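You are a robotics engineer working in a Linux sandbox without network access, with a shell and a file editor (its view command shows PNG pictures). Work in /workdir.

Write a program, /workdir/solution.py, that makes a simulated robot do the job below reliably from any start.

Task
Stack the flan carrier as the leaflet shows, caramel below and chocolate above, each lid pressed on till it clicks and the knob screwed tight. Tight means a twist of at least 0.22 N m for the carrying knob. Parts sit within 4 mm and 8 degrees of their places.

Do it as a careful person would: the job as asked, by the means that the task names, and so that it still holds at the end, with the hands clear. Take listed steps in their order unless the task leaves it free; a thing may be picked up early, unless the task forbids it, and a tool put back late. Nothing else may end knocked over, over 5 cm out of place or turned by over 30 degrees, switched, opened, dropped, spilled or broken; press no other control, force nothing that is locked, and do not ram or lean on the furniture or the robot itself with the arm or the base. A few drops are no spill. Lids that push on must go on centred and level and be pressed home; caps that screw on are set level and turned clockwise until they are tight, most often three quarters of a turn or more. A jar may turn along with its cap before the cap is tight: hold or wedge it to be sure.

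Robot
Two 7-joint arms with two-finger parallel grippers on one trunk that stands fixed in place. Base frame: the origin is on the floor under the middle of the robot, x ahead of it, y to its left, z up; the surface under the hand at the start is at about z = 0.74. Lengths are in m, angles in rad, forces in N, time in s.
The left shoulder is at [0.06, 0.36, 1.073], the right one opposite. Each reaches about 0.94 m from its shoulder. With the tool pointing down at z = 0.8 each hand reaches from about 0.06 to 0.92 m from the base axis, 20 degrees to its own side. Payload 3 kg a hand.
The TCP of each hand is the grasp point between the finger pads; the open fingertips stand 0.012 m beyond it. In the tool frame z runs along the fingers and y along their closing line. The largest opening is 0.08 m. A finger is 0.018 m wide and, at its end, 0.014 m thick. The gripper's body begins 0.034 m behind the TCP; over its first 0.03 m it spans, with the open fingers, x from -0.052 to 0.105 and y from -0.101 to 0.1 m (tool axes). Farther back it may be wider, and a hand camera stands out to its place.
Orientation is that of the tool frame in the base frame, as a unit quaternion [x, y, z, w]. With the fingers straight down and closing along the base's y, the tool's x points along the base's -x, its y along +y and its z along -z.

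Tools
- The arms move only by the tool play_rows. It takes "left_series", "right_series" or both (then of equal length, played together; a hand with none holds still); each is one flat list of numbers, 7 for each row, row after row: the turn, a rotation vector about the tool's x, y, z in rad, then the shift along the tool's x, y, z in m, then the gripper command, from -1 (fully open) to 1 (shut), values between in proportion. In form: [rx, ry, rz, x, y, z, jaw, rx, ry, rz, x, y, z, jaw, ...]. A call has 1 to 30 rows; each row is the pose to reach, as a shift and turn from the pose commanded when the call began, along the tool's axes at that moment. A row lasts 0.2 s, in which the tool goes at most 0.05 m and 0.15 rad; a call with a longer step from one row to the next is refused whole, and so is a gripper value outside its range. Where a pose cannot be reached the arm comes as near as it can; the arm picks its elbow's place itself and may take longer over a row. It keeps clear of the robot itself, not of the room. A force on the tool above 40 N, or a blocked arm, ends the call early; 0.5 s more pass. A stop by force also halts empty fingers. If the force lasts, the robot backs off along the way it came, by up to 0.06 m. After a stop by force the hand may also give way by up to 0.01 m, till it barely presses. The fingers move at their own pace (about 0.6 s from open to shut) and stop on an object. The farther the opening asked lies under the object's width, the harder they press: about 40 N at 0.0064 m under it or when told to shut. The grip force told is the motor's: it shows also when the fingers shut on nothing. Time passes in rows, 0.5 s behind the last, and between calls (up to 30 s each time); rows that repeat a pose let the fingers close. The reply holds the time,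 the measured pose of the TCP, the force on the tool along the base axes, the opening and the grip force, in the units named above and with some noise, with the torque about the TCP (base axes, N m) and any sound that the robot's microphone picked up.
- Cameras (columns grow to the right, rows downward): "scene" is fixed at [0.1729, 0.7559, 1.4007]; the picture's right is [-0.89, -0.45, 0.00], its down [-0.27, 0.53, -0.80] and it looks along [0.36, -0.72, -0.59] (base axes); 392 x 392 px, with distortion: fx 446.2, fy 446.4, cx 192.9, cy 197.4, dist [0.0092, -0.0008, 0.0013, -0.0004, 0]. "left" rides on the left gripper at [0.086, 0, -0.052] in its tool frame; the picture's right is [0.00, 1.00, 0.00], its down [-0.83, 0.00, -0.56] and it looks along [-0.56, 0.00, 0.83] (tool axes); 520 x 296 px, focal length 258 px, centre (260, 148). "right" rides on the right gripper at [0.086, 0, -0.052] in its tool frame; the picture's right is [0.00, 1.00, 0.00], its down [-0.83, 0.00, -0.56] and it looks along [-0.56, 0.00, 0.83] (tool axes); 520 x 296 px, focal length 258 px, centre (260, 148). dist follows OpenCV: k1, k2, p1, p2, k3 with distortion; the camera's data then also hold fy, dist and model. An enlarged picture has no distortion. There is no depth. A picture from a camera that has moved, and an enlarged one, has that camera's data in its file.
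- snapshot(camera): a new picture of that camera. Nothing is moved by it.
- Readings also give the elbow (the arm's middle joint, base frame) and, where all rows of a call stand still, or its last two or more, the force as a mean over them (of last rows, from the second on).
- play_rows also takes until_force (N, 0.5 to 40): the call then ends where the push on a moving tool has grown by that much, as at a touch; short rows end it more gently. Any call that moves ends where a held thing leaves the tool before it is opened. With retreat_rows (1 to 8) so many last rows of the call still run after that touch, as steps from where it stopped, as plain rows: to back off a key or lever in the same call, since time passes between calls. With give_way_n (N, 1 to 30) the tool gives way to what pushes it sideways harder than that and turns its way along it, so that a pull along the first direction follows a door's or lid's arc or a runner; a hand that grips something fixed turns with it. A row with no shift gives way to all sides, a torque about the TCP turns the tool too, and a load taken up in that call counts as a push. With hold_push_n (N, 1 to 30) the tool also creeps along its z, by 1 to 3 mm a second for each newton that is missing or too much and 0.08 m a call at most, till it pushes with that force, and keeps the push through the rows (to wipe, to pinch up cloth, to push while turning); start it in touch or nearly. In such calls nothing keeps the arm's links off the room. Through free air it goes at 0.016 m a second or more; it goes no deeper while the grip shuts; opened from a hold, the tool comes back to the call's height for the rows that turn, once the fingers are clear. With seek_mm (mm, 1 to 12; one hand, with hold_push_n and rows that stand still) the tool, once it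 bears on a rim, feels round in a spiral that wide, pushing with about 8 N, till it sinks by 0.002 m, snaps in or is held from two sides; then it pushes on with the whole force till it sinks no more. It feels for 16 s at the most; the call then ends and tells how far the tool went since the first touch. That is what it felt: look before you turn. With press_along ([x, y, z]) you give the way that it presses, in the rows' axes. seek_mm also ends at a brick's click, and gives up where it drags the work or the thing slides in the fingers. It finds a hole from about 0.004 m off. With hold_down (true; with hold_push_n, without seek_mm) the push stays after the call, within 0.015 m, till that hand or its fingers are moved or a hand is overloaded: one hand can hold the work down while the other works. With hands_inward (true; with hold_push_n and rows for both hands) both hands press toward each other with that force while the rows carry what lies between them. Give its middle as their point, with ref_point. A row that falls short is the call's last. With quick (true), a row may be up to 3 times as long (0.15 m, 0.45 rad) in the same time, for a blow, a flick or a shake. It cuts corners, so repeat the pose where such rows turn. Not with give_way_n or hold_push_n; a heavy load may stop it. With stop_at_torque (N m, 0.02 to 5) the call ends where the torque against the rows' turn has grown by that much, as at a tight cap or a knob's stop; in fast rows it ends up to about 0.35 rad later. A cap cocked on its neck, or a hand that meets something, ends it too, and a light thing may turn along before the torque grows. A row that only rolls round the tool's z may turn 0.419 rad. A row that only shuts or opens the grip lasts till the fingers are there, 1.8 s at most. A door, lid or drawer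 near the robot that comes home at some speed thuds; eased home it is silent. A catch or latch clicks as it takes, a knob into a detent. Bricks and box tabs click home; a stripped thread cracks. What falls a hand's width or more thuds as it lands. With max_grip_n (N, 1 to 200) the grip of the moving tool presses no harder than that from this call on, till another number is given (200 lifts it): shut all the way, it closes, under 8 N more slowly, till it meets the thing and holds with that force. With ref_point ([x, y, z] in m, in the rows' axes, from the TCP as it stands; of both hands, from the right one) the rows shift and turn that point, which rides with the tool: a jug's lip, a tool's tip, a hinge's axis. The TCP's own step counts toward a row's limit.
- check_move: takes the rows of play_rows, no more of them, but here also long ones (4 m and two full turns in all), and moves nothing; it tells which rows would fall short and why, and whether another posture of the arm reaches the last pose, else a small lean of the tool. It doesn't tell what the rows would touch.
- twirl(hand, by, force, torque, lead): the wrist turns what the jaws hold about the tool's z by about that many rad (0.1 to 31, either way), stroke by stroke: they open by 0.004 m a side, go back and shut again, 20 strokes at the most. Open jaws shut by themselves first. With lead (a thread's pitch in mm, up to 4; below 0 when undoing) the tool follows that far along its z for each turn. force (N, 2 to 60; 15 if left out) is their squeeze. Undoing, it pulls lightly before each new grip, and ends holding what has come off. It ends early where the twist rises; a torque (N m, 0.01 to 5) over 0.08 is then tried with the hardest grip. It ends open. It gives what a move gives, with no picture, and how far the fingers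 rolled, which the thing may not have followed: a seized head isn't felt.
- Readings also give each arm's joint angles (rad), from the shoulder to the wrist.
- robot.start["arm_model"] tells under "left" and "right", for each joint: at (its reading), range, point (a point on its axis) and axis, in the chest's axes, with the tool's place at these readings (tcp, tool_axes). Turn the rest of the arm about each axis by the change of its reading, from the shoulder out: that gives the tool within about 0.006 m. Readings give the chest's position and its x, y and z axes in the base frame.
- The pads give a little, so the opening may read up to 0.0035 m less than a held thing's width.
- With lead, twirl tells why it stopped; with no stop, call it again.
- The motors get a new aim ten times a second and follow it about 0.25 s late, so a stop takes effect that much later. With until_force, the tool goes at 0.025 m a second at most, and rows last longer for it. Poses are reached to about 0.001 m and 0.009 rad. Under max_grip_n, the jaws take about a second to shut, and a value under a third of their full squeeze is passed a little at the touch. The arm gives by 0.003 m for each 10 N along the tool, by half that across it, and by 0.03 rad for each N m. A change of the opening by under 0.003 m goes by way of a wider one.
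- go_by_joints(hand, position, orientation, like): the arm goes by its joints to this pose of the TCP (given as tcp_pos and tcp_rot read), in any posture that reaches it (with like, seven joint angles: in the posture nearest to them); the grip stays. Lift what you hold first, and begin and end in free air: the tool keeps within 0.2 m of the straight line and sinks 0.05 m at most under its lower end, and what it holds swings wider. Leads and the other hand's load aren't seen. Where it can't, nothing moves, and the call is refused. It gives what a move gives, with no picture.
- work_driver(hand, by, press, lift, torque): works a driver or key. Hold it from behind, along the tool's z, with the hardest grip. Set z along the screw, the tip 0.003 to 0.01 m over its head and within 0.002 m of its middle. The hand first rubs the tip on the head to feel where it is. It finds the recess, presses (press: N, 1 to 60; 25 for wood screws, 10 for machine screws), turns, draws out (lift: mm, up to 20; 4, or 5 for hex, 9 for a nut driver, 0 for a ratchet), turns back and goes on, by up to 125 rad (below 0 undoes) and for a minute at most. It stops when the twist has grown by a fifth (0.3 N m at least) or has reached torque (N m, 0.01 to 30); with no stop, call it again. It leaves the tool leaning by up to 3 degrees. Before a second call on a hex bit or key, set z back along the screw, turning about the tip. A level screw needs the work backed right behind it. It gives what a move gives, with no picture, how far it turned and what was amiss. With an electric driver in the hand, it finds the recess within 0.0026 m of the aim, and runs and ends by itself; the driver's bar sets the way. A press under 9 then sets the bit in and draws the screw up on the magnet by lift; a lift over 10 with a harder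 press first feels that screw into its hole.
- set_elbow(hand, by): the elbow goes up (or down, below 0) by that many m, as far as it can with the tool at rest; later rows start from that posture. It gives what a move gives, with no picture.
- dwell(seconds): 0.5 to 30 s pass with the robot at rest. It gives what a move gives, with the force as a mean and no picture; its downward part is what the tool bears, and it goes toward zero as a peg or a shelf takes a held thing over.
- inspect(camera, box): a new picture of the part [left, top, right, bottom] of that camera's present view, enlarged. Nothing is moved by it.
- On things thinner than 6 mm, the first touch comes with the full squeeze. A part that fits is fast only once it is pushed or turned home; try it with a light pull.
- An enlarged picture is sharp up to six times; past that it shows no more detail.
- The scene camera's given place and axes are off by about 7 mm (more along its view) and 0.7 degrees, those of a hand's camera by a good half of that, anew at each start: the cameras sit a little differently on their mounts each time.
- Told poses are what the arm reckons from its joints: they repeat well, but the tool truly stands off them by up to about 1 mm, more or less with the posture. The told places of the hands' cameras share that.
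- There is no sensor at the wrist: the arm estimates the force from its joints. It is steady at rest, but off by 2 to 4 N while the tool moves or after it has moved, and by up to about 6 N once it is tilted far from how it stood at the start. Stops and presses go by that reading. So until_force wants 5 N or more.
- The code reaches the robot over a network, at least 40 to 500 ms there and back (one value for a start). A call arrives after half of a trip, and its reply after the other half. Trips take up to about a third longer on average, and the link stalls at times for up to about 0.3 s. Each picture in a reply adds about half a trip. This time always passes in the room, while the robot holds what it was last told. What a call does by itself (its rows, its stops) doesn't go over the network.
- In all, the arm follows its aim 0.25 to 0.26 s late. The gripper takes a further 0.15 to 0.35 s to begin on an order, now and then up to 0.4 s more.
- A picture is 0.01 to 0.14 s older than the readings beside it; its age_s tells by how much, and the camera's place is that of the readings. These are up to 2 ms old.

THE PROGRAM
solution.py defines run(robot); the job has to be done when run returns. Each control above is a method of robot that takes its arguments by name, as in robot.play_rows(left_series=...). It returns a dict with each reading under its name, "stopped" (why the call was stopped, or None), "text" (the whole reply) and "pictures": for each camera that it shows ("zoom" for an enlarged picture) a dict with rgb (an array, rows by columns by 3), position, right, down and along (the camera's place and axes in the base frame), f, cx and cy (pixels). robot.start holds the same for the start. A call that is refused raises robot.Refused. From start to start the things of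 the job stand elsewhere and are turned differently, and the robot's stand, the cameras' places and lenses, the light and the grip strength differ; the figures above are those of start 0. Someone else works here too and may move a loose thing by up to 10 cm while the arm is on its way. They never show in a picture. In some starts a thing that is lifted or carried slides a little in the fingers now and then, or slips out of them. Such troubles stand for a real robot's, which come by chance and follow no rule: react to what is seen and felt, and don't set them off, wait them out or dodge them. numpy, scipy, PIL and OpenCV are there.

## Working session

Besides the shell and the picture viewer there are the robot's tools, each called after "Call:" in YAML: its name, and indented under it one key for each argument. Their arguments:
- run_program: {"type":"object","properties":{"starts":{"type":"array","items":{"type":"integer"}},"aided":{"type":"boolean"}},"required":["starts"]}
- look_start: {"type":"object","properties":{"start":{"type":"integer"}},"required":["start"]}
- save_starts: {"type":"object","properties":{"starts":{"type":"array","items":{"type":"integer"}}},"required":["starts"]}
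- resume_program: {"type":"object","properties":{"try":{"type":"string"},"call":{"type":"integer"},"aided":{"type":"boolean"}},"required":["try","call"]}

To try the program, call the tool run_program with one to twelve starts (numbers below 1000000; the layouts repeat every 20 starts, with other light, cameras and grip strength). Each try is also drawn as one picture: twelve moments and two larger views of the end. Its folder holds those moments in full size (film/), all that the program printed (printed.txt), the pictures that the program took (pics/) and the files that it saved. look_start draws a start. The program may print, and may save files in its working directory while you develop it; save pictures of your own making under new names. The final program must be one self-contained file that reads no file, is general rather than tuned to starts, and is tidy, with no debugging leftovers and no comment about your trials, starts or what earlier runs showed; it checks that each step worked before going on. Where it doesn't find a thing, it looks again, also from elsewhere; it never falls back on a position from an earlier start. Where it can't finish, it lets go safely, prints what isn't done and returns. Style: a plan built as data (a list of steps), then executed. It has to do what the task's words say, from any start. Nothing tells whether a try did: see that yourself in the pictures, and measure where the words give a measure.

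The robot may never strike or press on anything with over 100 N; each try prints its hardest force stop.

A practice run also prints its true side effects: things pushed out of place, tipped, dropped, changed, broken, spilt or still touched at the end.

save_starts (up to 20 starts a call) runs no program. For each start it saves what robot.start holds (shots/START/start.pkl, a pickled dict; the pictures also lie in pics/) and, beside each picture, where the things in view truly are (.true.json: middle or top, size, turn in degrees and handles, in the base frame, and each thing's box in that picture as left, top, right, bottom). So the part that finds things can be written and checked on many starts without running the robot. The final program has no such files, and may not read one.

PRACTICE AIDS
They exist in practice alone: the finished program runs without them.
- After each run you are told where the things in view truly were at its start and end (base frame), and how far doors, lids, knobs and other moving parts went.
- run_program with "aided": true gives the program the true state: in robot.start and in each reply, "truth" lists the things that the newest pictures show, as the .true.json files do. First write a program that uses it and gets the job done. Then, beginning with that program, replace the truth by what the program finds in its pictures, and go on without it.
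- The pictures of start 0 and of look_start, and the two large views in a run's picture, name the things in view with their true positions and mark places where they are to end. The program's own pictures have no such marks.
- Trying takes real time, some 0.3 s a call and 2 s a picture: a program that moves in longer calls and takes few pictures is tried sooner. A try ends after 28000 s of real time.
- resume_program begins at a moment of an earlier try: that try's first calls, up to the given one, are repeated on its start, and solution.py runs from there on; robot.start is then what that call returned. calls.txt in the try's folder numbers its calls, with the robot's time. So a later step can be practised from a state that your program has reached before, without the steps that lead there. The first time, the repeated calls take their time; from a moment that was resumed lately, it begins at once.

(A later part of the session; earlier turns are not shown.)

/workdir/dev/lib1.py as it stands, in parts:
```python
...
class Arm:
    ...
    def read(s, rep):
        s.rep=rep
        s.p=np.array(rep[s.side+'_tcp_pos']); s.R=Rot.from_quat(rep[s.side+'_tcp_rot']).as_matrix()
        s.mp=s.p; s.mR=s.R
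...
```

View /tmp/a.png

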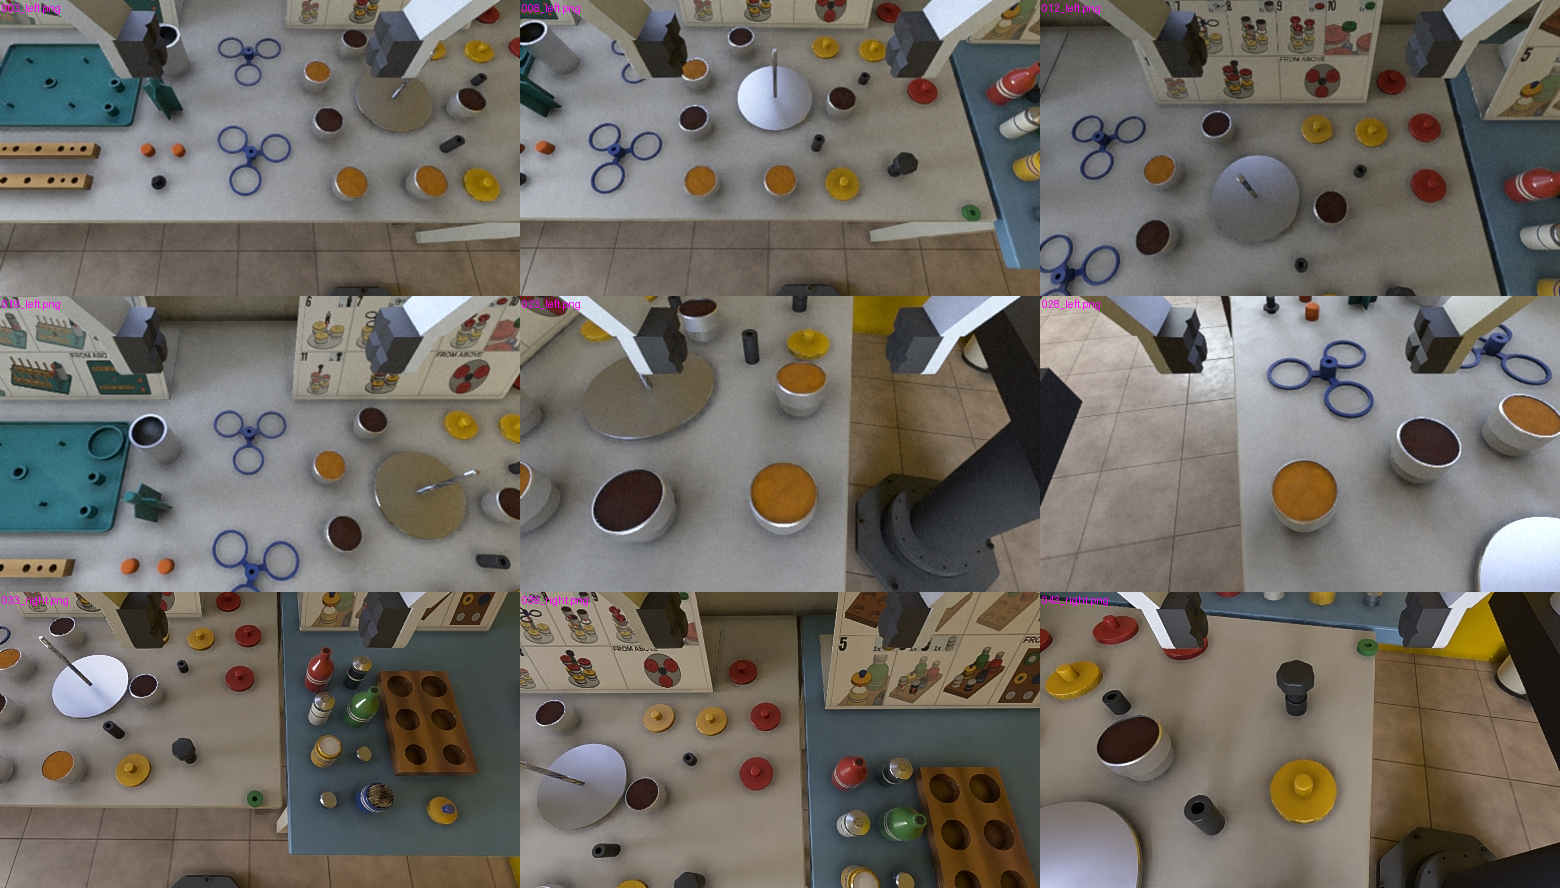

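```bash
cd /workdir; mkdir -p src; cat > dev/data.py <<'EOF'
import json,glob,os,numpy as np
from PIL import Image
def load(f):
    d=json.load(open(f[:-4]+'.json'))
    for k in ('position','right','down','along'): d[k]=np.array(d[k])
    d['rgb']=np.array(Image.open(f).convert('RGB')); d['file']=f
    return d
def pics(run,side=None):
    return [load(f) for f in sorted(glob.glob(f'/workdir/runs/{run}/pics/*.png')) if not os.path.basename(f).startswith('000') and (side is None or side in os.path.basename(f))]
EOF
python3 - <<'EOF'
import sys; sys.path.insert(0,'/workdir/dev')
from data import *
import cv2
# colour statistics of parts after balancing on the median colour
for s in (17,4,8,10,14,7):
    T=json.load(open(f'/workdir/runs/014_start{s}/truth.json'))
    for side in ('left','right'):
        P=pics(f'014_start{s}',side)
        px=np.concatenate([p['rgb'][40:200:4,120:400:4].reshape(-1,3) for p in P]).astype(float)
        lum=px.mean(1); sel=px[(lum>np.percentile(lum,50))&(lum<np.percentile(lum,90))]
        w=np.median(sel/sel.mean(1,keepdims=True),0); level=np.median(sel.mean(1))
        out={}
        for p in P:
            im=(p['rgb']/w/level).astype(np.float32); hsv=cv2.cvtColor(cv2.blur(im,(3,3)),cv2.COLOR_RGB2HSV)
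            for t in T:
                n=t['name']; c=np.array(t['centre']); c[2]=t['foot_top_z'][1]
                if 'rack' in n or 'base' in n or 'washer' in n or 'short' in n: continue
                if 'lid' in n: c[2]=0.749; c[0]-=0.016
                if 'long' in n: c[2]=0.765
                d=c-p['position']; z=d@p['along']; u=p['cx']+p['f']*(d@p['right'])/z; v=p['cy']+p['f']*(d@p['down'])/z
                if 20<u<500 and 5<v<200 and z>0:
                    h=hsv[int(v),int(u)].copy(); h[0]=(h[0]+60)%360-60
                    if 'lid' in n: n='red' if h[0]<20 else 'yel'
                    out.setdefault(n[:4],[]).append(h)
        print(s,side[0],w.round(2),int(level),' '.join(f"{k}:H{np.percentile(v,10,0)[0]:.0f}..{np.percentile(v,90,0)[0]:.0f} S{np.percentile(v,10,0)[1]:.2f}..{np.percentile(v,90,0)[1]:.2f} V{np.percentile(v,10,0)[2]:.2f}..{np.percentile(v,90,0)[2]:.2f}|" for k,v in sorted(out.items())))
EOF
```

```text
17 l [1. 1. 1.] 135 cara:H32..34 S0.78..0.85 V0.95..1.05| choc:H4..17 S0.36..0.57 V0.30..0.38| long:H-5..225 S0.02..0.12 V0.27..0.39| red:H6..7 S0.78..0.80 V0.65..0.73| yel:H44..45 S0.86..0.95 V0.86..1.03|
17 r [1.09 1.01 0.91] 120 cara:H34..34 S0.77..0.78 V1.05..1.10| choc:H-6..12 S0.30..0.49 V0.35..0.40| long:H146..230 S0.12..0.22 V0.29..0.55| red:H1..4 S0.67..0.71 V0.80..0.85| yel:H40..46 S0.45..0.82 V1.13..1.24|
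4 l [1.03 1.   0.97] 127 cara:H33..35 S0.81..0.88 V0.88..0.98| choc:H7..16 S0.40..0.56 V0.30..0.39| long:H41..100 S0.03..0.08 V0.22..0.32| red:H9..9 S0.83..0.83 V0.77..0.77| yel:H44..46 S0.92..0.95 V0.94..1.03|
4 r [1.11 1.02 0.87] 120 cara:H33..35 S0.76..0.80 V1.00..1.10| choc:H0..19 S0.34..0.61 V0.33..0.43| long:H45..235 S0.04..0.19 V0.23..0.46| red:H6..7 S0.75..0.76 V0.82..0.83| yel:H43..46 S0.71..0.92 V0.95..1.12|
8 l [1.06 0.98 0.96] 161 cara:H33..34 S0.75..0.83 V0.90..0.97| choc:H10..15 S0.39..0.53 V0.33..0.40| long:H36..44 S0.12..0.17 V0.36..0.43| red:H9..10 S0.79..0.81 V0.61..0.77| yel:H45..46 S0.90..0.97 V1.05..1.15|
8 r [1.17 1.01 0.83] 129 cara:H33..35 S0.76..0.81 V0.96..1.03| choc:H-9..2 S0.31..0.32 V0.38..0.41| long:H30..189 S0.19..0.29 V0.17..0.39| red:H2..11 S0.68..0.77 V0.58..0.86| yel:H44..47 S0.66..0.94 V1.03..1.18|
10 l [1.04 0.99 0.98] 151 cara:H33..34 S0.79..0.86 V0.92..1.04| choc:H7..15 S0.38..0.54 V0.35..0.42| long:H41..42 S0.22..0.30 V0.30..0.33| red:H7..8 S0.74..0.76 V0.85..0.97| yel:H44..45 S0.88..0.94 V1.00..1.21|
10 r [1.07 1.01 0.92] 141 cara:H33..33 S0.79..0.81 V0.92..0.94| choc:H-0..16 S0.35..0.52 V0.33..0.37| long:H35..195 S0.15..0.40 V0.10..0.37| red:H-2..4 S0.62..0.70 V0.81..0.89| yel:H42..46 S0.65..0.84 V0.95..1.15|
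14 l [1.05 0.99 0.97] 145 cara:H33..34 S0.78..0.83 V0.96..1.08| choc:H6..13 S0.34..0.47 V0.37..0.45| long:H28..254 S0.03..0.17 V0.17..0.29| red:H4..6 S0.72..0.75 V0.86..0.90| yel:H44..46 S0.79..0.92 V0.99..1.24|
14 r [1.12 1.   0.88] 131 cara:H34..34 S0.74..0.74 V1.05..1.05| choc:H5..5 S0.33..0.33 V0.38..0.38| long:H2..230 S0.03..0.19 V0.24..0.41| red:H-2..2 S0.61..0.63 V0.88..1.01| yel:H41..46 S0.52..0.83 V1.07..1.19|
7 l [1.05 0.98 0.97] 140 cara:H33..34 S0.78..0.86 V0.91..1.07| choc:H7..15 S0.40..0.55 V0.36..0.42| long:H57..230 S0.01..0.03 V0.38..0.40| red:H7..8 S0.75..0.76 V0.87..0.87| yel:H45..46 S0.78..0.92 V0.99..1.20|
7 r [1.14 0.99 0.87] 148 cara:H34..34 S0.81..0.85 V0.87..0.95| choc:H16..16 S0.52..0.54 V0.34..0.36| long:H222..224 S0.11..0.11 V0.33..0.38| red:H2..7 S0.66..0.69 V0.79..0.93| yel:H42..45 S0.58..0.82 V0.95..1.12|
```

```bash
cd /workdir; cat > src/a_head.py <<'EOF'
"""Stacks the flan carrier: spacers, racks, cups, lids, washer and carrying knob.

The hand cameras survey the table and are calibrated on what they see. Each part is
found again just before it is gripped, measured in the fingers, set on its measured
place under a force guard, and looked at before the next step begins.
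"""
import math
from dataclasses import dataclass, field
from typing import Optional

import cv2
import numpy as np
from scipy import ndimage
from scipy.optimize import least_squares
from scipy.spatial.transform import Rotation

TABLE = 0.74
UP = np.array([0.0, 0.0, 1.0])
DOWN = np.diag([-1.0, 1.0, -1.0])
rad = math.radians


# ---------------------------------------------------------------- the parts

@dataclass(frozen=True)
class Kind:
    """A part as upright cylinders (radius, bottom, top), with where it is gripped."""
    name: str
    colour: str
    count: int
    drums: tuple
    radius: float
    height: float
    grip_height: float = 0.0
    grip_width: float = 0.0


RING_OFFSET = 0.048
RING_OUTER, RING_INNER, RING_HEIGHT = 0.029, 0.0242, 0.004
CUP_DRUMS = ((0.025, 0.0395, 0.04),)
LID_DRUMS = ((0.03, 0.0, 0.0085), (0.008, 0.009, 0.0225))
KNOB_DRUMS = ((0.01, 0.0, 0.02), (0.0075, 0.02, 0.04), (0.018, 0.04, 0.0535))

BASE = Kind("base", "steel", 1, ((0.076, 0.0075, 0.008), (0.004, 0.008, 0.135)), 0.076, 0.137)
SHORT = Kind("short spacer", "black", 1, ((0.01, 0.0, 0.02),), 0.01, 0.02, 0.017, 0.02)
LONG = Kind("long spacer", "black", 1, ((0.01, 0.0, 0.04),), 0.01, 0.04, 0.036, 0.02)
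RACK = Kind("rack", "blue", 2, ((0.011, 0.0, 0.022),), 0.077, 0.022, 0.02, 0.022)
CARAMEL = Kind("caramel cup", "caramel", 3, CUP_DRUMS, 0.027, 0.04, 0.037, 0.054)
CHOCOLATE = Kind("chocolate cup", "chocolate", 3, CUP_DRUMS, 0.027, 0.04, 0.037, 0.054)
YELLOW = Kind("yellow lid", "yellow", 3, LID_DRUMS, 0.03, 0.023, 0.023, 0.016)
RED = Kind("red lid", "red", 3, LID_DRUMS, 0.03, 0.023, 0.023, 0.016)
WASHER = Kind("washer", "green", 1, ((0.014, 0.0, 0.008),), 0.014, 0.008, 0.0138, 0.028)
KNOB = Kind("knob", "black", 1, KNOB_DRUMS, 0.019, 0.054, 0.0495, 0.037)
LOOSE = (SHORT, LONG, RACK, CARAMEL, CHOCOLATE, YELLOW, RED, WASHER, KNOB)


@dataclass(eq=False)
class Part:
    """A part's pose: the middle of its underside and its axes, in the base frame."""
    kind: Kind
    pos: np.ndarray
    rot: np.ndarray = field(default_factory=lambda: np.eye(3))
    score: float = 0.0

    @property
    def yaw(self):
        return math.atan2(self.rot[1, 0], self.rot[0, 0])

    @property
    def tilt(self):
        return math.acos(min(1.0, self.rot[2, 2]))

    @property
    def middle(self):
        return self.pos + self.rot[:, 2] * (self.kind.drums[0][1] + self.kind.drums[-1][2]) / 2


def turn(vector):
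    return Rotation.from_rotvec(vector).as_matrix()


def spin(yaw):
    return turn([0.0, 0.0, yaw])


def heading(angle):
    return np.array([math.cos(angle), math.sin(angle), 0.0])


def wrap(angle, period=2 * math.pi):
    return (angle + period / 2) % period - period / 2


def gap(a, b):
    """Distance of two points seen from above."""
    return math.hypot(a[0] - b[0], a[1] - b[1])


def at_height(point, z):
    return np.array([point[0], point[1], z])


EOF
cat > src/b_vision.py <<'EOF'
# ---------------------------------------------------------------- pictures

# Per colour: hue range, least saturation, brightness range (1 is the table's), and
# the mix of red, green and blue that falls off across the part's outline.
COLOURS = {
    "red": ((-22, 18), 0.35, (0.47, 9), (1, -1, 0)),
    "caramel": ((22, 39), 0.5, (0.45, 9), (1, 0, -1)),
    "yellow": ((36, 60), 0.36, (0.45, 9), (0.5, 0.5, -1)),
    "green": ((75, 165), 0.25, (0.2, 9), (-0.5, 1, -0.5)),
    "blue": ((205, 250), 0.3, (0.2, 1.45), (-0.7, -0.3, 1)),
    "chocolate": ((-45, 30), 0.17, (0, 0.6), (-0.2, -0.4, -0.4)),
    "black": ((-60, 300), 0.0, (0, 0.55), (-0.33, -0.33, -0.33)),
}


class Lens:
    """What has been learnt about one hand camera: its colour cast and its mounting."""

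    def __init__(self):
        self.white = None
        self.shift = np.zeros(3)
        self.twist = np.zeros(3)

    def balance(self, pictures):
        """Takes the commonest light colour, the table's, as white."""
        pixels = np.concatenate([p["rgb"][40:200:4, 120:400:4].reshape(-1, 3) for p in pictures])
        light = pixels.mean(1)
        low, high = np.percentile(light, (50, 90))
        self.white = np.median(pixels[(light >= low) & (light <= high)], 0)


class View:
    """One picture with its camera."""

    def __init__(self, picture, lens):
        self.lens = lens
        self.rgb = (picture["rgb"] / lens.white).astype(np.float32)
        self.height, self.width = self.rgb.shape[:2]
        self.told_eye = np.array(picture["position"], float)
        told = np.array([picture["right"], picture["down"], picture["along"]], float)
        self.told_axes = Rotation.from_matrix(told).as_matrix()
        self.f = float(picture["f"])
        self.centre = np.array([picture["cx"], picture["cy"]], float) - 0.5
        self.masks = {}
        self.remount()

    def remount(self):
        self.eye = self.told_eye + self.lens.shift @ self.told_axes
        self.axes = turn(self.lens.twist) @ self.told_axes

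    def project(self, points):
        local = (points - self.eye) @ self.axes.T
        return self.centre + self.f * local[..., :2] / np.maximum(local[..., 2:], 1e-3)

    def rays(self, pixels):
        flat = (pixels - self.centre) / self.f
        return np.concatenate([flat, np.ones_like(flat[..., :1])], -1) @ self.axes

    def on_level(self, pixel, z):
        ray = self.rays(np.asarray(pixel, float))
        return self.eye + ray * (z - self.eye[2]) / min(ray[2], -1e-3)

    def scale(self, point):
        """Pixels per metre at a point."""
        return self.f / max((point - self.eye) @ self.axes[2], 0.02)

    def inside(self, pixels, border=2):
        return ((pixels >= border) & (pixels < [self.width - border, self.height - border])).all(-1)

    def sample(self, image, pixels):
        return cv2.remap(image, pixels.astype(np.float32), None, cv2.INTER_LINEAR,
                         borderMode=cv2.BORDER_REPLICATE)

    def mask(self, colour):
        if colour not in self.masks:
            hue, saturation, value = cv2.split(
                cv2.cvtColor(cv2.GaussianBlur(self.rgb, (0, 0), 0.7), cv2.COLOR_RGB2HSV))
            hue = (hue + 60) % 360 - 60
            hues, least, values, _ = COLOURS[colour]
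            found = ((hue >= hues[0]) & (hue <= hues[1]) & (saturation >= least)
                     & (value >= values[0]) & (value <= values[1]))
            if colour == "black":
                found &= saturation * value < 0.14
            self.masks[colour] = found.astype(np.float32)
        return self.masks[colour]


# ---------------------------------------------------------------- fitting outlines

def solids(kind):
    """The part's bodies as (centre, outer radius, inner radius, bottom, top)."""
    bodies = [(np.zeros(3), r, 0.0, low, high) for r, low, high in kind.drums]
    if kind is RACK:
        bodies += [(RING_OFFSET * heading(k * 2 * math.pi / 3), RING_OUTER, RING_INNER,
                    0.0, RING_HEIGHT) for k in range(3)]
    return bodies


def hits(part, eye, rays):
    """Which rays from the eye meet the part."""
    start, rays = (eye - part.pos) @ part.rot, rays @ part.rot
    fall = np.where(np.abs(rays[:, 2]) < 1e-6, 1e-6, rays[:, 2])
    met = np.zeros(len(rays), bool)
    for centre, outer, inner, low, high in solids(part.kind):
        a, b = [(start - centre)[:2] + rays[:, :2] * ((z - start[2]) / fall)[:, None]
                for z in (low, high)]
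        share = np.clip(-(a * (b - a)).sum(1) / (((b - a) ** 2).sum(1) + 1e-12), 0, 1)
        nearest = np.linalg.norm(a + (b - a) * share[:, None], axis=1)
        farthest = np.maximum(np.linalg.norm(a, axis=1), np.linalg.norm(b, axis=1))
        met |= (nearest < outer) & (farthest > inner)
    return met


def outline(part, view):
    """Points of the part's silhouette (in its own axes) and their outward normals in the view."""
    eye = (view.eye - part.pos) @ part.rot
    points, outward, along = [], [], []
    for centre, outer, inner, low, high in solids(part.kind):
        to_eye = eye - centre
        bearing = math.atan2(to_eye[1], to_eye[0])
        half = math.acos(min(1.0, outer / max(math.hypot(*to_eye[:2]), 1e-6)))
        angles = np.linspace(-math.pi, math.pi, int(24 + outer * 1200), endpoint=False)
        radial = np.stack([np.cos(bearing + angles), np.sin(bearing + angles), 0 * angles], 1)
        rims = [(outer, 1, np.where(np.abs(angles) < half, low, high))]
        if inner:
            rims.append((inner, -1, np.where(np.abs(angles) < half, high, low)))
        for radius, sign, z in rims:
            points.append(centre + radius * radial + np.outer(z, UP))
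            outward.append(sign * radial)
            along.append(np.cross(UP, radial))
        z = np.arange(low + 0.0015, high - 0.001, 0.002)
        for side in (-half, half) if half > 0.3 else ():
            points.append(centre + outer * heading(bearing + side) + np.outer(z, UP))
            outward.append(np.tile(heading(bearing + side), (len(z), 1)))
            along.append(np.tile(UP, (len(z), 1)))
    points, outward, along = map(np.concatenate, (points, outward, along))
    pixels = view.project(part.pos + points @ part.rot.T)
    tangent, out = [view.project(part.pos + (points + 1e-4 * d) @ part.rot.T) - pixels
                    for d in (along, outward)]
    normals = tangent[:, ::-1] * [1, -1] / (np.linalg.norm(tangent, axis=1)[:, None] + 1e-12)
    normals *= np.sign((normals * out).sum(1))[:, None]
    keep = view.inside(pixels)
    if part.kind is not BASE:
        keep &= ~hits(part, view.eye, view.rays(pixels + normals * 0.0008 * view.scale(part.pos)))
    return points[keep], pixels[keep], normals[keep]


def find_edges(view, colour, pixels, normals, reach):
    """Per outline point, how far along its normal the edge lies, and whether there is one."""
    steps = np.arange(-reach - 2, reach + 2.01, 0.5)
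    across = normals[:, ::-1] * [1, -1]
    lines = pixels[:, None] + steps[None, :, None] * normals[:, None]
    profile = sum(view.sample(view.rgb, lines + k * across[:, None]) for k in (-0.7, 0, 0.7)) / 3
    slope = ndimage.gaussian_filter1d(profile, 1.6, axis=1, order=1) * 2
    if colour == "steel":
        strength, least = np.linalg.norm(slope, axis=2), 0.025
    else:
        strength, least = -slope @ np.array(COLOURS[colour][3]), 0.02
        strength = strength * (0.15 + view.sample(view.mask(colour), lines - 2 * normals[:, None]))
    favour = np.exp(-0.5 * (steps / reach) ** 2) * (np.abs(steps) <= reach)
    best = np.argmax(strength * favour, 1).clip(1, len(steps) - 2)
    if colour != "steel":
        strength = -slope @ np.array(COLOURS[colour][3])
    rows = np.arange(len(best))
    for _ in range(3):
        rise = strength[rows, best + 1] - strength[rows, best - 1]
        peak = strength[rows, best] >= np.maximum(strength[rows, best + 1], strength[rows, best - 1])
        best = np.where(peak, best, best + np.sign(rise).astype(int)).clip(1, len(steps) - 2)
    left, top, right = (strength[rows, best + k] for k in (-1, 0, 1))
    offset = steps[best] + 0.25 * (left - right) / np.minimum(left - 2 * top + right, -1e-9)
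    return offset, (top > least) & (top >= left) & (top >= right)


def fit(part, views, freedom="xy", reaches=(0.006, 0.003, 0.0012), hidden=()):
    """Moves a part till its outline lies on the edges in the views.

    freedom names what may change: shifts x, y, z, turns a, b, c about those axes.
    hidden lists parts that may cover it. The score is the share of the outline confirmed.
    """
    free = ["xyzabc".index(letter) for letter in freedom]
    for reach in reaches:
        pairs, total = [], 0
        for view in views:
            points, pixels, normals = outline(part, view)
            for other in hidden:
                keep = ~hits(other, view.eye, view.rays(pixels))
                points, pixels, normals = points[keep], pixels[keep], normals[keep]
            if len(points) == 0:
                continue
            scale = view.scale(part.middle)
            offset, good = find_edges(view, part.kind.colour, pixels, normals, max(reach * scale, 2.0))
            edges = pixels + offset[:, None] * normals
            pairs.append((view, points[good], edges[good], normals[good], max(0.0003 * scale, 0.5)))
            total += len(points)
        if sum(len(pair[1]) for pair in pairs) < 10:
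            return Part(part.kind, part.pos, part.rot)

        def moved(values):
            change = np.zeros(6)
            change[free] = values
            return Part(part.kind, part.pos + change[:3] / 1000, turn(change[3:] / 30) @ part.rot)

        def misses(values):
            trial = moved(values)
            return np.concatenate([
                ((view.project(trial.pos + points @ trial.rot.T) - edges) * normals).sum(1) / noise
                for view, points, edges, normals, noise in pairs])

        result = least_squares(misses, np.zeros(len(free)), loss="cauchy",
                               f_scale=max(1.0, reach * 500), max_nfev=15, ftol=1e-4)
        part = moved(result.x)
        part.score = np.sum(np.abs(result.fun) < 2) / total
    return part


def coverage(part, view):
    """The share of the part's silhouette that shows its colour, and the silhouette's area."""
    _, pixels, _ = outline(part, view)
    if len(pixels) < 10:
        return 0.0, 0.0
    low, high = pixels.min(0), pixels.max(0)
    grid = np.stack(np.meshgrid(*np.linspace(low, high, 40).T), -1)
    within = hits(part, view.eye, view.rays(grid.reshape(-1, 2))).reshape(40, 40)
    if not within.any():
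        return 0.0, 0.0
    shown = view.sample(view.mask(part.kind.colour), grid)[within].mean()
    return shown, within.mean() * np.prod(high - low)


def rack_yaw(part, view):
    """The turn at which a rack's rings lie best on blue."""
    yaws = np.arange(0, 120, 4) * math.pi / 180
    circle = np.array([heading(a) for a in np.linspace(0, 2 * math.pi, 24, endpoint=False)])
    rings = np.concatenate([centre + circle * (outer + inner) / 2 + high * UP
                            for centre, outer, inner, _, high in solids(RACK)[1:]])
    blue = cv2.GaussianBlur(view.mask("blue"), (0, 0), 0.003 * view.scale(part.pos))
    pixels = np.array([view.project(part.pos + rings @ spin(yaw).T) for yaw in yaws])
    return yaws[np.argmax(view.sample(blue, pixels).sum(1))]


def detect(view, kind, z=TABLE):
    """All parts of one kind that stand upright at height z in a view."""
    found = []
    count, _, stats, centres = cv2.connectedComponentsWithStats(
        (view.mask(kind.colour) > 0).astype(np.uint8))
    for label in range(1, count):
        area = stats[label, cv2.CC_STAT_AREA]
        if area < 20:
            continue
        part = Part(kind, np.zeros(3))
        part.pos = at_height(view.on_level(centres[label], z + part.middle[2]), z)
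        if gap(part.pos, view.eye) > 0.8:
            continue
        rough = area / view.scale(part.pos) ** 2 / (kind.radius * (kind.radius + kind.height / 2))
        if not (0.1 if kind is RACK else 0.5) < rough < 6:
            continue
        if kind is RACK:
            part.rot = spin(rack_yaw(part, view))
        if not 0.5 < area / (coverage(part, view)[1] + 1) < 1.8:
            continue
        part = fit(part, [view], "xyc" if kind is RACK else "xy")
        shown, expected = coverage(part, view)
        part.score *= shown * min(1.0, 1.25 * expected / area)
        if part.score > 0.4 and view.inside(view.project(part.middle), 6):
            found.append(part)
    return found


def plate_map(view, grid):
    """How well a circle of the base plate's size fits round each point of a level grid."""
    cell = gap(grid[0, 0], grid[0, 1])
    pixels = view.project(grid)
    image = cv2.GaussianBlur(view.sample(view.rgb, pixels), (0, 0), 0.8)
    slope = cv2.Sobel(image, cv2.CV_32F, 1, 0) + 1j * cv2.Sobel(image, cv2.CV_32F, 0, 1)
    square = (slope ** 2).sum(2)
    square *= view.inside(pixels, 4) / (np.abs(square) + 0.05)
    span = np.arange(-int(BASE.radius / cell) - 3, int(BASE.radius / cell) + 4) * cell
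    offset = span[None] + 1j * span[:, None]
    ring = np.exp(-0.5 * ((np.abs(offset) - BASE.radius) / cell) ** 2)
    ring = ring / ring.sum() * np.exp(2j * np.angle(offset))
    return sum(cv2.filter2D(np.float32(a), -1, np.float32(b), borderType=cv2.BORDER_CONSTANT)
               for a, b in ((square.real, ring.real), (square.imag, ring.imag)))


def detect_base(views, around, span):
    """The base, sought within span of a point."""
    steps = np.arange(-span - BASE.radius, span + BASE.radius, 0.0025)
    x, y = np.meshgrid(around[0] + steps, around[1] + steps)
    grid = np.stack([x, y, np.full_like(x, TABLE + 0.008)], -1)
    votes = sum(np.maximum(plate_map(view, grid), 0) ** 2 for view in views)
    spot = grid.reshape(-1, 3)[np.argmax(ndimage.gaussian_filter(votes, 1))]
    return fit(Part(BASE, at_height(spot, TABLE)), views)


def gather(views, kinds):
    """Joins the sightings of all views into parts; returns each with its sightings."""
    groups = []
    for view in views:
        for kind in kinds:
            for part in detect(view, kind):
                for group in groups:
                    if group[0][1].kind is kind and gap(group[0][1].pos, part.pos) < 0.02:
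                        group.append((view, part))
                        break
                else:
                    groups.append([(view, part)])
    joined = []
    for group in groups:
        centre = np.median([part.pos for _, part in group], 0)
        group = [(view, part) for view, part in group if gap(part.pos, centre) < 0.014]
        if group:
            best = max((part for _, part in group), key=lambda part: part.score)
            weight = sum(part.score ** 3 for _, part in group)
            joined.append((Part(best.kind, centre, best.rot, weight), group))
    joined.sort(key=lambda entry: -entry[0].score)
    kept = []
    for part, group in joined:
        if all(gap(part.pos, other.pos) > 0.03 for other, _ in kept):
            kept.append((part, group))
    return kept


def calibrate(lenses, sightings):
    """Finds how the cameras sit on their mounts from parts seen in several views."""
    sightings = [group for group in sightings if len(group) > 2]
    views = list({id(view): view for group in sightings for view, _ in group}.values())
    for _ in range(2):
        seen = [(views.index(view), n, part.middle[2], *view.project(part.middle))
                for n, group in enumerate(sightings) for view, part in group]
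        seen = np.array(seen)
        which, spot = seen[:, 0].astype(int), seen[:, 1].astype(int)

        def misses(values):
            for lens, mount in zip(lenses, values[:6 * len(lenses)].reshape(-1, 6)):
                lens.shift, lens.twist = mount[:3] / 1000, mount[3:] / 500
            points = np.c_[values[6 * len(lenses):].reshape(-1, 2)[spot] / 1000, seen[:, 2]]
            result = np.zeros((len(seen), 2))
            for n, view in enumerate(views):
                view.remount()
                result[which == n] = view.project(points[which == n]) - seen[which == n, 3:]
            return np.r_[result.ravel() / 0.5, values[:6 * len(lenses)] / 8]

        first = np.concatenate([np.r_[lens.shift * 1000, lens.twist * 500] for lens in lenses]
                               + [np.median([p.pos[:2] for _, p in group], 0) * 1000
                                  for group in sightings])
        misses(least_squares(misses, first, loss="soft_l1", max_nfev=40).x)
        spots = [np.median([view.on_level(pixel, z) for view, z, pixel in
                            ((views[int(r[0])], r[2], r[3:]) for r in seen[spot == n])], 0)
                 for n in range(len(sightings))]
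        sightings = [[(view, fit(Part(part.kind, at_height(centre, TABLE), part.rot), [view],
                                 "xyc" if part.kind is RACK else "xy", (0.004, 0.0015)))
                      for view, part in group] for centre, group in zip(spots, sightings)]
    return sightings


EOF
cat > dev/t_detect.py <<'EOF'
import sys,time; sys.path.insert(0,'/workdir/dev')
from data import *
exec(open('/workdir/src/a_head.py').read()+open('/workdir/src/b_vision.py').read())
def tpos(t):
    c=np.array(t['centre'][:2])
    if 'rack' in t['name']: c=c+0.012*heading(rad(t['yaw']+90))[:2]
    return c
def survey(run):
    lenses={}; views=[]
    for side in ('left','right'):
        P=[p for p in pics(run,side)][:11 if side=='left' else 7]; lenses[side]=Lens(); lenses[side].balance(P); views+=[View(p,lenses[side]) for p in P]
    return lenses,views
if __name__=='__main__':
  for s in sys.argv[1:]:
    run=f'014_start{s}'; T=json.load(open(f'/workdir/runs/{run}/truth.json'))
    t0=time.time(); lenses,views=survey(run)
    G=gather(views,LOOSE); t1=time.time()
    S=calibrate(list(lenses.values()),[g for _,g in G]); t2=time.time()
    G=gather(views,LOOSE)
    b=detect_base(views,(0.6,0.1),0.35)
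    print('start',s,'t %.1f %.1f %.1f'%(t1-t0,t2-t1,time.time()-t2),[((l.shift*1e3).round(1),np.degrees(l.twist).round(2)) for l in lenses.values()])
    def err(p):
        t=min(T,key=lambda t:gap(tpos(t),p.pos)); e=(p.pos[:2]-tpos(t))*1e3
        return f"{e[0]:.1f},{e[1]:.1f}" if np.hypot(*e)<20 else f"@{p.pos[0]:.2f},{p.pos[1]:.2f}"
    print('  base',err(b),round(b.score,2))
    for k in LOOSE: print('  ',k.name,' '.join(f"[{p.score:.1f}/{len(g)} {err(p)}]" for p,g in G if p.kind is k))
EOF
python3 dev/t_detect.py 17 4
```

```text
start 17 t 7.2 2.1 6.9 [(array([3. , 3.9, 0.9]), array([-0.28,  0.1 , -0.12])), (array([ 1.4, -4.8, -5.3]), array([-0.06, -0.16, -0.16]))]
  base -0.6,-0.9 0.77
   short spacer [8.5/13 -1.0,-1.1] [0.3/1 @0.88,-0.75] [0.2/2 @0.46,0.57] [0.2/1 @1.09,0.12] [0.1/1 @0.79,-0.38] [0.1/1 @0.79,-0.45] [0.1/1 @1.04,0.17] [0.1/1 @0.74,-0.12] [0.1/1 @0.86,-0.63]
   long spacer [10.1/17 -1.1,-1.2] [0.1/1 @0.29,-0.03]
   rack [2.0/6 0.5,-1.5] [1.0/4 0.2,-1.1]
   caramel cup [5.8/10 -0.9,-0.4] [4.9/9 -0.0,-0.8] [1.6/9 0.2,-1.6]
   chocolate cup [9.2/16 -0.6,-1.1] [5.4/12 0.2,-1.2] [3.3/10 0.4,-2.0] [0.2/2 @0.84,-0.12]
   yellow lid [3.1/13 -0.4,-1.8] [3.0/10 -0.0,-1.5] [2.2/10 -0.6,-0.2]
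   red lid [2.8/8 @0.66,-0.18] [1.9/8 -0.1,-2.0] [1.3/5 1.8,-1.7] [0.1/1 @0.66,-0.38]
   washer [2.5/5 -1.5,-0.6] [0.6/1 @1.04,0.01] [0.4/1 @1.03,-0.09] [0.1/1 @1.03,-0.17]
   knob [3.9/7 @0.48,-0.09]
start 4 t 6.2 1.9 6.5 [(array([ 4.7, -1.3, -1.2]), array([-0.09, -0.4 , -0.06])), (array([-2.9,  2.9, -1.9]), array([-0.19, -0.16, -0.06]))]
  base -0.4,1.4 0.7
   short spacer [6.2/9 -0.7,1.2] [0.4/2 @0.46,0.48] [0.1/1 @0.64,-0.50]
   long spacer [10.0/15 0.2,1.1]
   rack [1.4/5 -0.6,1.7] [1.4/4 -0.3,1.4]
   caramel cup [7.2/15 -0.7,1.1] [4.4/7 -0.1,1.0] [3.9/12 -0.8,1.0]
   chocolate cup [10.9/15 -0.7,1.4] [5.7/9 -0.1,1.2] [4.0/13 -0.6,1.8]
   yellow lid [3.4/12 0.7,1.1] [1.8/8 0.9,1.2] [1.4/8 1.5,1.8]
   red lid [3.2/15 @0.70,-0.12] [2.2/8 @0.65,-0.29] [2.0/5 0.7,0.7]
   washer [2.9/6 1.0,0.4] [0.6/1 @1.02,-0.16] [0.4/1 @1.02,-0.05]
   knob [2.4/4 @0.88,-0.24] [0.2/1 @0.60,0.47]
```

```bash
cd /workdir && ls -la . src dev runs | head -120 && cat src/a_head.py
```

```text
.:
total 44
drwxr-xr-x  8 agent agent 4096 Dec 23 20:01 .
drwxr-xr-x 22 root  root  4096 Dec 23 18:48 ..
drwxr-xr-x  2 agent agent 4096 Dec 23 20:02 dev
drwxr-xr-x  2 agent agent 4096 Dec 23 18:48 pics
drwxr-xr-x 20 agent agent 4096 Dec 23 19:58 runs
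drwxr-xr-x 22 agent agent 4096 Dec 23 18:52 shots
-rw-r--r--  1 agent agent 3894 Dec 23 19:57 solution.py
drwxr-xr-x  2 agent agent 4096 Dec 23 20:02 src
drwxr-xr-x  3 agent agent 4096 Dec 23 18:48 start0

dev:
total 32
drwxr-xr-x 2 agent agent 4096 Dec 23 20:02 .
drwxr-xr-x 8 agent agent 4096 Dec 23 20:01 ..
-rw-r--r-- 1 agent agent  456 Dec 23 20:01 data.py
-rw-r--r-- 1 agent agent 2477 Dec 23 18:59 lib0.py
-rw-r--r-- 1 agent agent 2789 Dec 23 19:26 lib1.py
-rw-r--r-- 1 agent agent  708 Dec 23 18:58 mont.py
-rw-r--r-- 1 agent agent 1384 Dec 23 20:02 t_detect.py
-rw-r--r-- 1 agent agent  269 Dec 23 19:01 truth.py

runs:
total 80
drwxr-xr-x 20 agent agent 4096 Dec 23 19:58 .
drwxr-xr-x  8 agent agent 4096 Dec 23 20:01 ..
drwxr-xr-x  4 agent agent 4096 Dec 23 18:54 002_start19
drwxr-xr-x  4 agent agent 4096 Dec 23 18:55 003_start19
drwxr-xr-x  4 agent agent 4096 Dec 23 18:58 004_start19
drwxr-xr-x  4 agent agent 4096 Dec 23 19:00 005_start19
drwxr-xr-x  4 agent agent 4096 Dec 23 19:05 006_start19
drwxr-xr-x  4 agent agent 4096 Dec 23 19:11 007_start19
drwxr-xr-x  4 agent agent 4096 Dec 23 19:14 008_start19
drwxr-xr-x  4 agent agent 4096 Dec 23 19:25 009_start19
drwxr-xr-x  4 agent agent 4096 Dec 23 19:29 010_start19
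drwxr-xr-x  4 agent agent 4096 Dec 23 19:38 011_start19
drwxr-xr-x  4 agent agent 4096 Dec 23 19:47 012_start19
drwxr-xr-x  4 agent agent 4096 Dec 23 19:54 013_start19
drwxr-xr-x  4 agent agent 4096 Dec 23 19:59 014_start10
drwxr-xr-x  4 agent agent 4096 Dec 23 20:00 014_start14
drwxr-xr-x  4 agent agent 4096 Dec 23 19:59 014_start17
drwxr-xr-x  4 agent agent 4096 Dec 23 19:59 014_start4
drwxr-xr-x  4 agent agent 4096 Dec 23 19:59 014_start7
drwxr-xr-x  4 agent agent 4096 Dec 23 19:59 014_start8

src:
total 32
drwxr-xr-x 2 agent agent  4096 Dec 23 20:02 .
drwxr-xr-x 8 agent agent  4096 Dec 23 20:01 ..
-rw-r--r-- 1 agent agent  3207 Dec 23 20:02 a_head.py
-rw-r--r-- 1 agent agent 17083 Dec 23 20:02 b_vision.py
"""Stacks the flan carrier: spacers, racks, cups, lids, washer and carrying knob.

The hand cameras survey the table and are calibrated on what they see. Each part is
found again just before it is gripped, measured in the fingers, set on its measured
place under a force guard, and looked at before the next step begins.
"""
import math
from dataclasses import dataclass, field
from typing import Optional

import cv2
import numpy as np
from scipy import ndimage
from scipy.optimize import least_squares
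from scipy.spatial.transform import Rotation

TABLE = 0.74
UP = np.array([0.0, 0.0, 1.0])
DOWN = np.diag([-1.0, 1.0, -1.0])
rad = math.radians


# ---------------------------------------------------------------- the parts

@dataclass(frozen=True)
class Kind:
    """A part as upright cylinders (radius, bottom, top), with where it is gripped."""
    name: str
    colour: str
    count: int
    drums: tuple
    radius: float
    height: float
    grip_height: float = 0.0
    grip_width: float = 0.0


RING_OFFSET = 0.048
RING_OUTER, RING_INNER, RING_HEIGHT = 0.029, 0.0242, 0.004
CUP_DRUMS = ((0.025, 0.0395, 0.04),)
LID_DRUMS = ((0.03, 0.0, 0.0085), (0.008, 0.009, 0.0225))
KNOB_DRUMS = ((0.01, 0.0, 0.02), (0.0075, 0.02, 0.04), (0.018, 0.04, 0.0535))

BASE = Kind("base", "steel", 1, ((0.076, 0.0075, 0.008), (0.004, 0.008, 0.135)), 0.076, 0.137)
SHORT = Kind("short spacer", "black", 1, ((0.01, 0.0, 0.02),), 0.01, 0.02, 0.017, 0.02)
LONG = Kind("long spacer", "black", 1, ((0.01, 0.0, 0.04),), 0.01, 0.04, 0.036, 0.02)
RACK = Kind("rack", "blue", 2, ((0.011, 0.0, 0.022),), 0.077, 0.022, 0.02, 0.022)
CARAMEL = Kind("caramel cup", "caramel", 3, CUP_DRUMS, 0.027, 0.04, 0.037, 0.054)
CHOCOLATE = Kind("chocolate cup", "chocolate", 3, CUP_DRUMS, 0.027, 0.04, 0.037, 0.054)
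YELLOW = Kind("yellow lid", "yellow", 3, LID_DRUMS, 0.03, 0.023, 0.023, 0.016)
RED = Kind("red lid", "red", 3, LID_DRUMS, 0.03, 0.023, 0.023, 0.016)
WASHER = Kind("washer", "green", 1, ((0.014, 0.0, 0.008),), 0.014, 0.008, 0.0138, 0.028)
KNOB = Kind("knob", "black", 1, KNOB_DRUMS, 0.019, 0.054, 0.0495, 0.037)
LOOSE = (SHORT, LONG, RACK, CARAMEL, CHOCOLATE, YELLOW, RED, WASHER, KNOB)


@dataclass(eq=False)
class Part:
    """A part's pose: the middle of its underside and its axes, in the base frame."""
    kind: Kind
    pos: np.ndarray
    rot: np.ndarray = field(default_factory=lambda: np.eye(3))
    score: float = 0.0

    @property
    def yaw(self):
        return math.atan2(self.rot[1, 0], self.rot[0, 0])

    @property
    def tilt(self):
        return math.acos(min(1.0, self.rot[2, 2]))

    @property
    def middle(self):
        return self.pos + self.rot[:, 2] * (self.kind.drums[0][1] + self.kind.drums[-1][2]) / 2


def turn(vector):
    return Rotation.from_rotvec(vector).as_matrix()


def spin(yaw):
    return turn([0.0, 0.0, yaw])


def heading(angle):
    return np.array([math.cos(angle), math.sin(angle), 0.0])


def wrap(angle, period=2 * math.pi):
    return (angle + period / 2) % period - period / 2


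def gap(a, b):
    """Distance of two points seen from above."""
    return math.hypot(a[0] - b[0], a[1] - b[1])


def at_height(point, z):
    return np.array([point[0], point[1], z])
```

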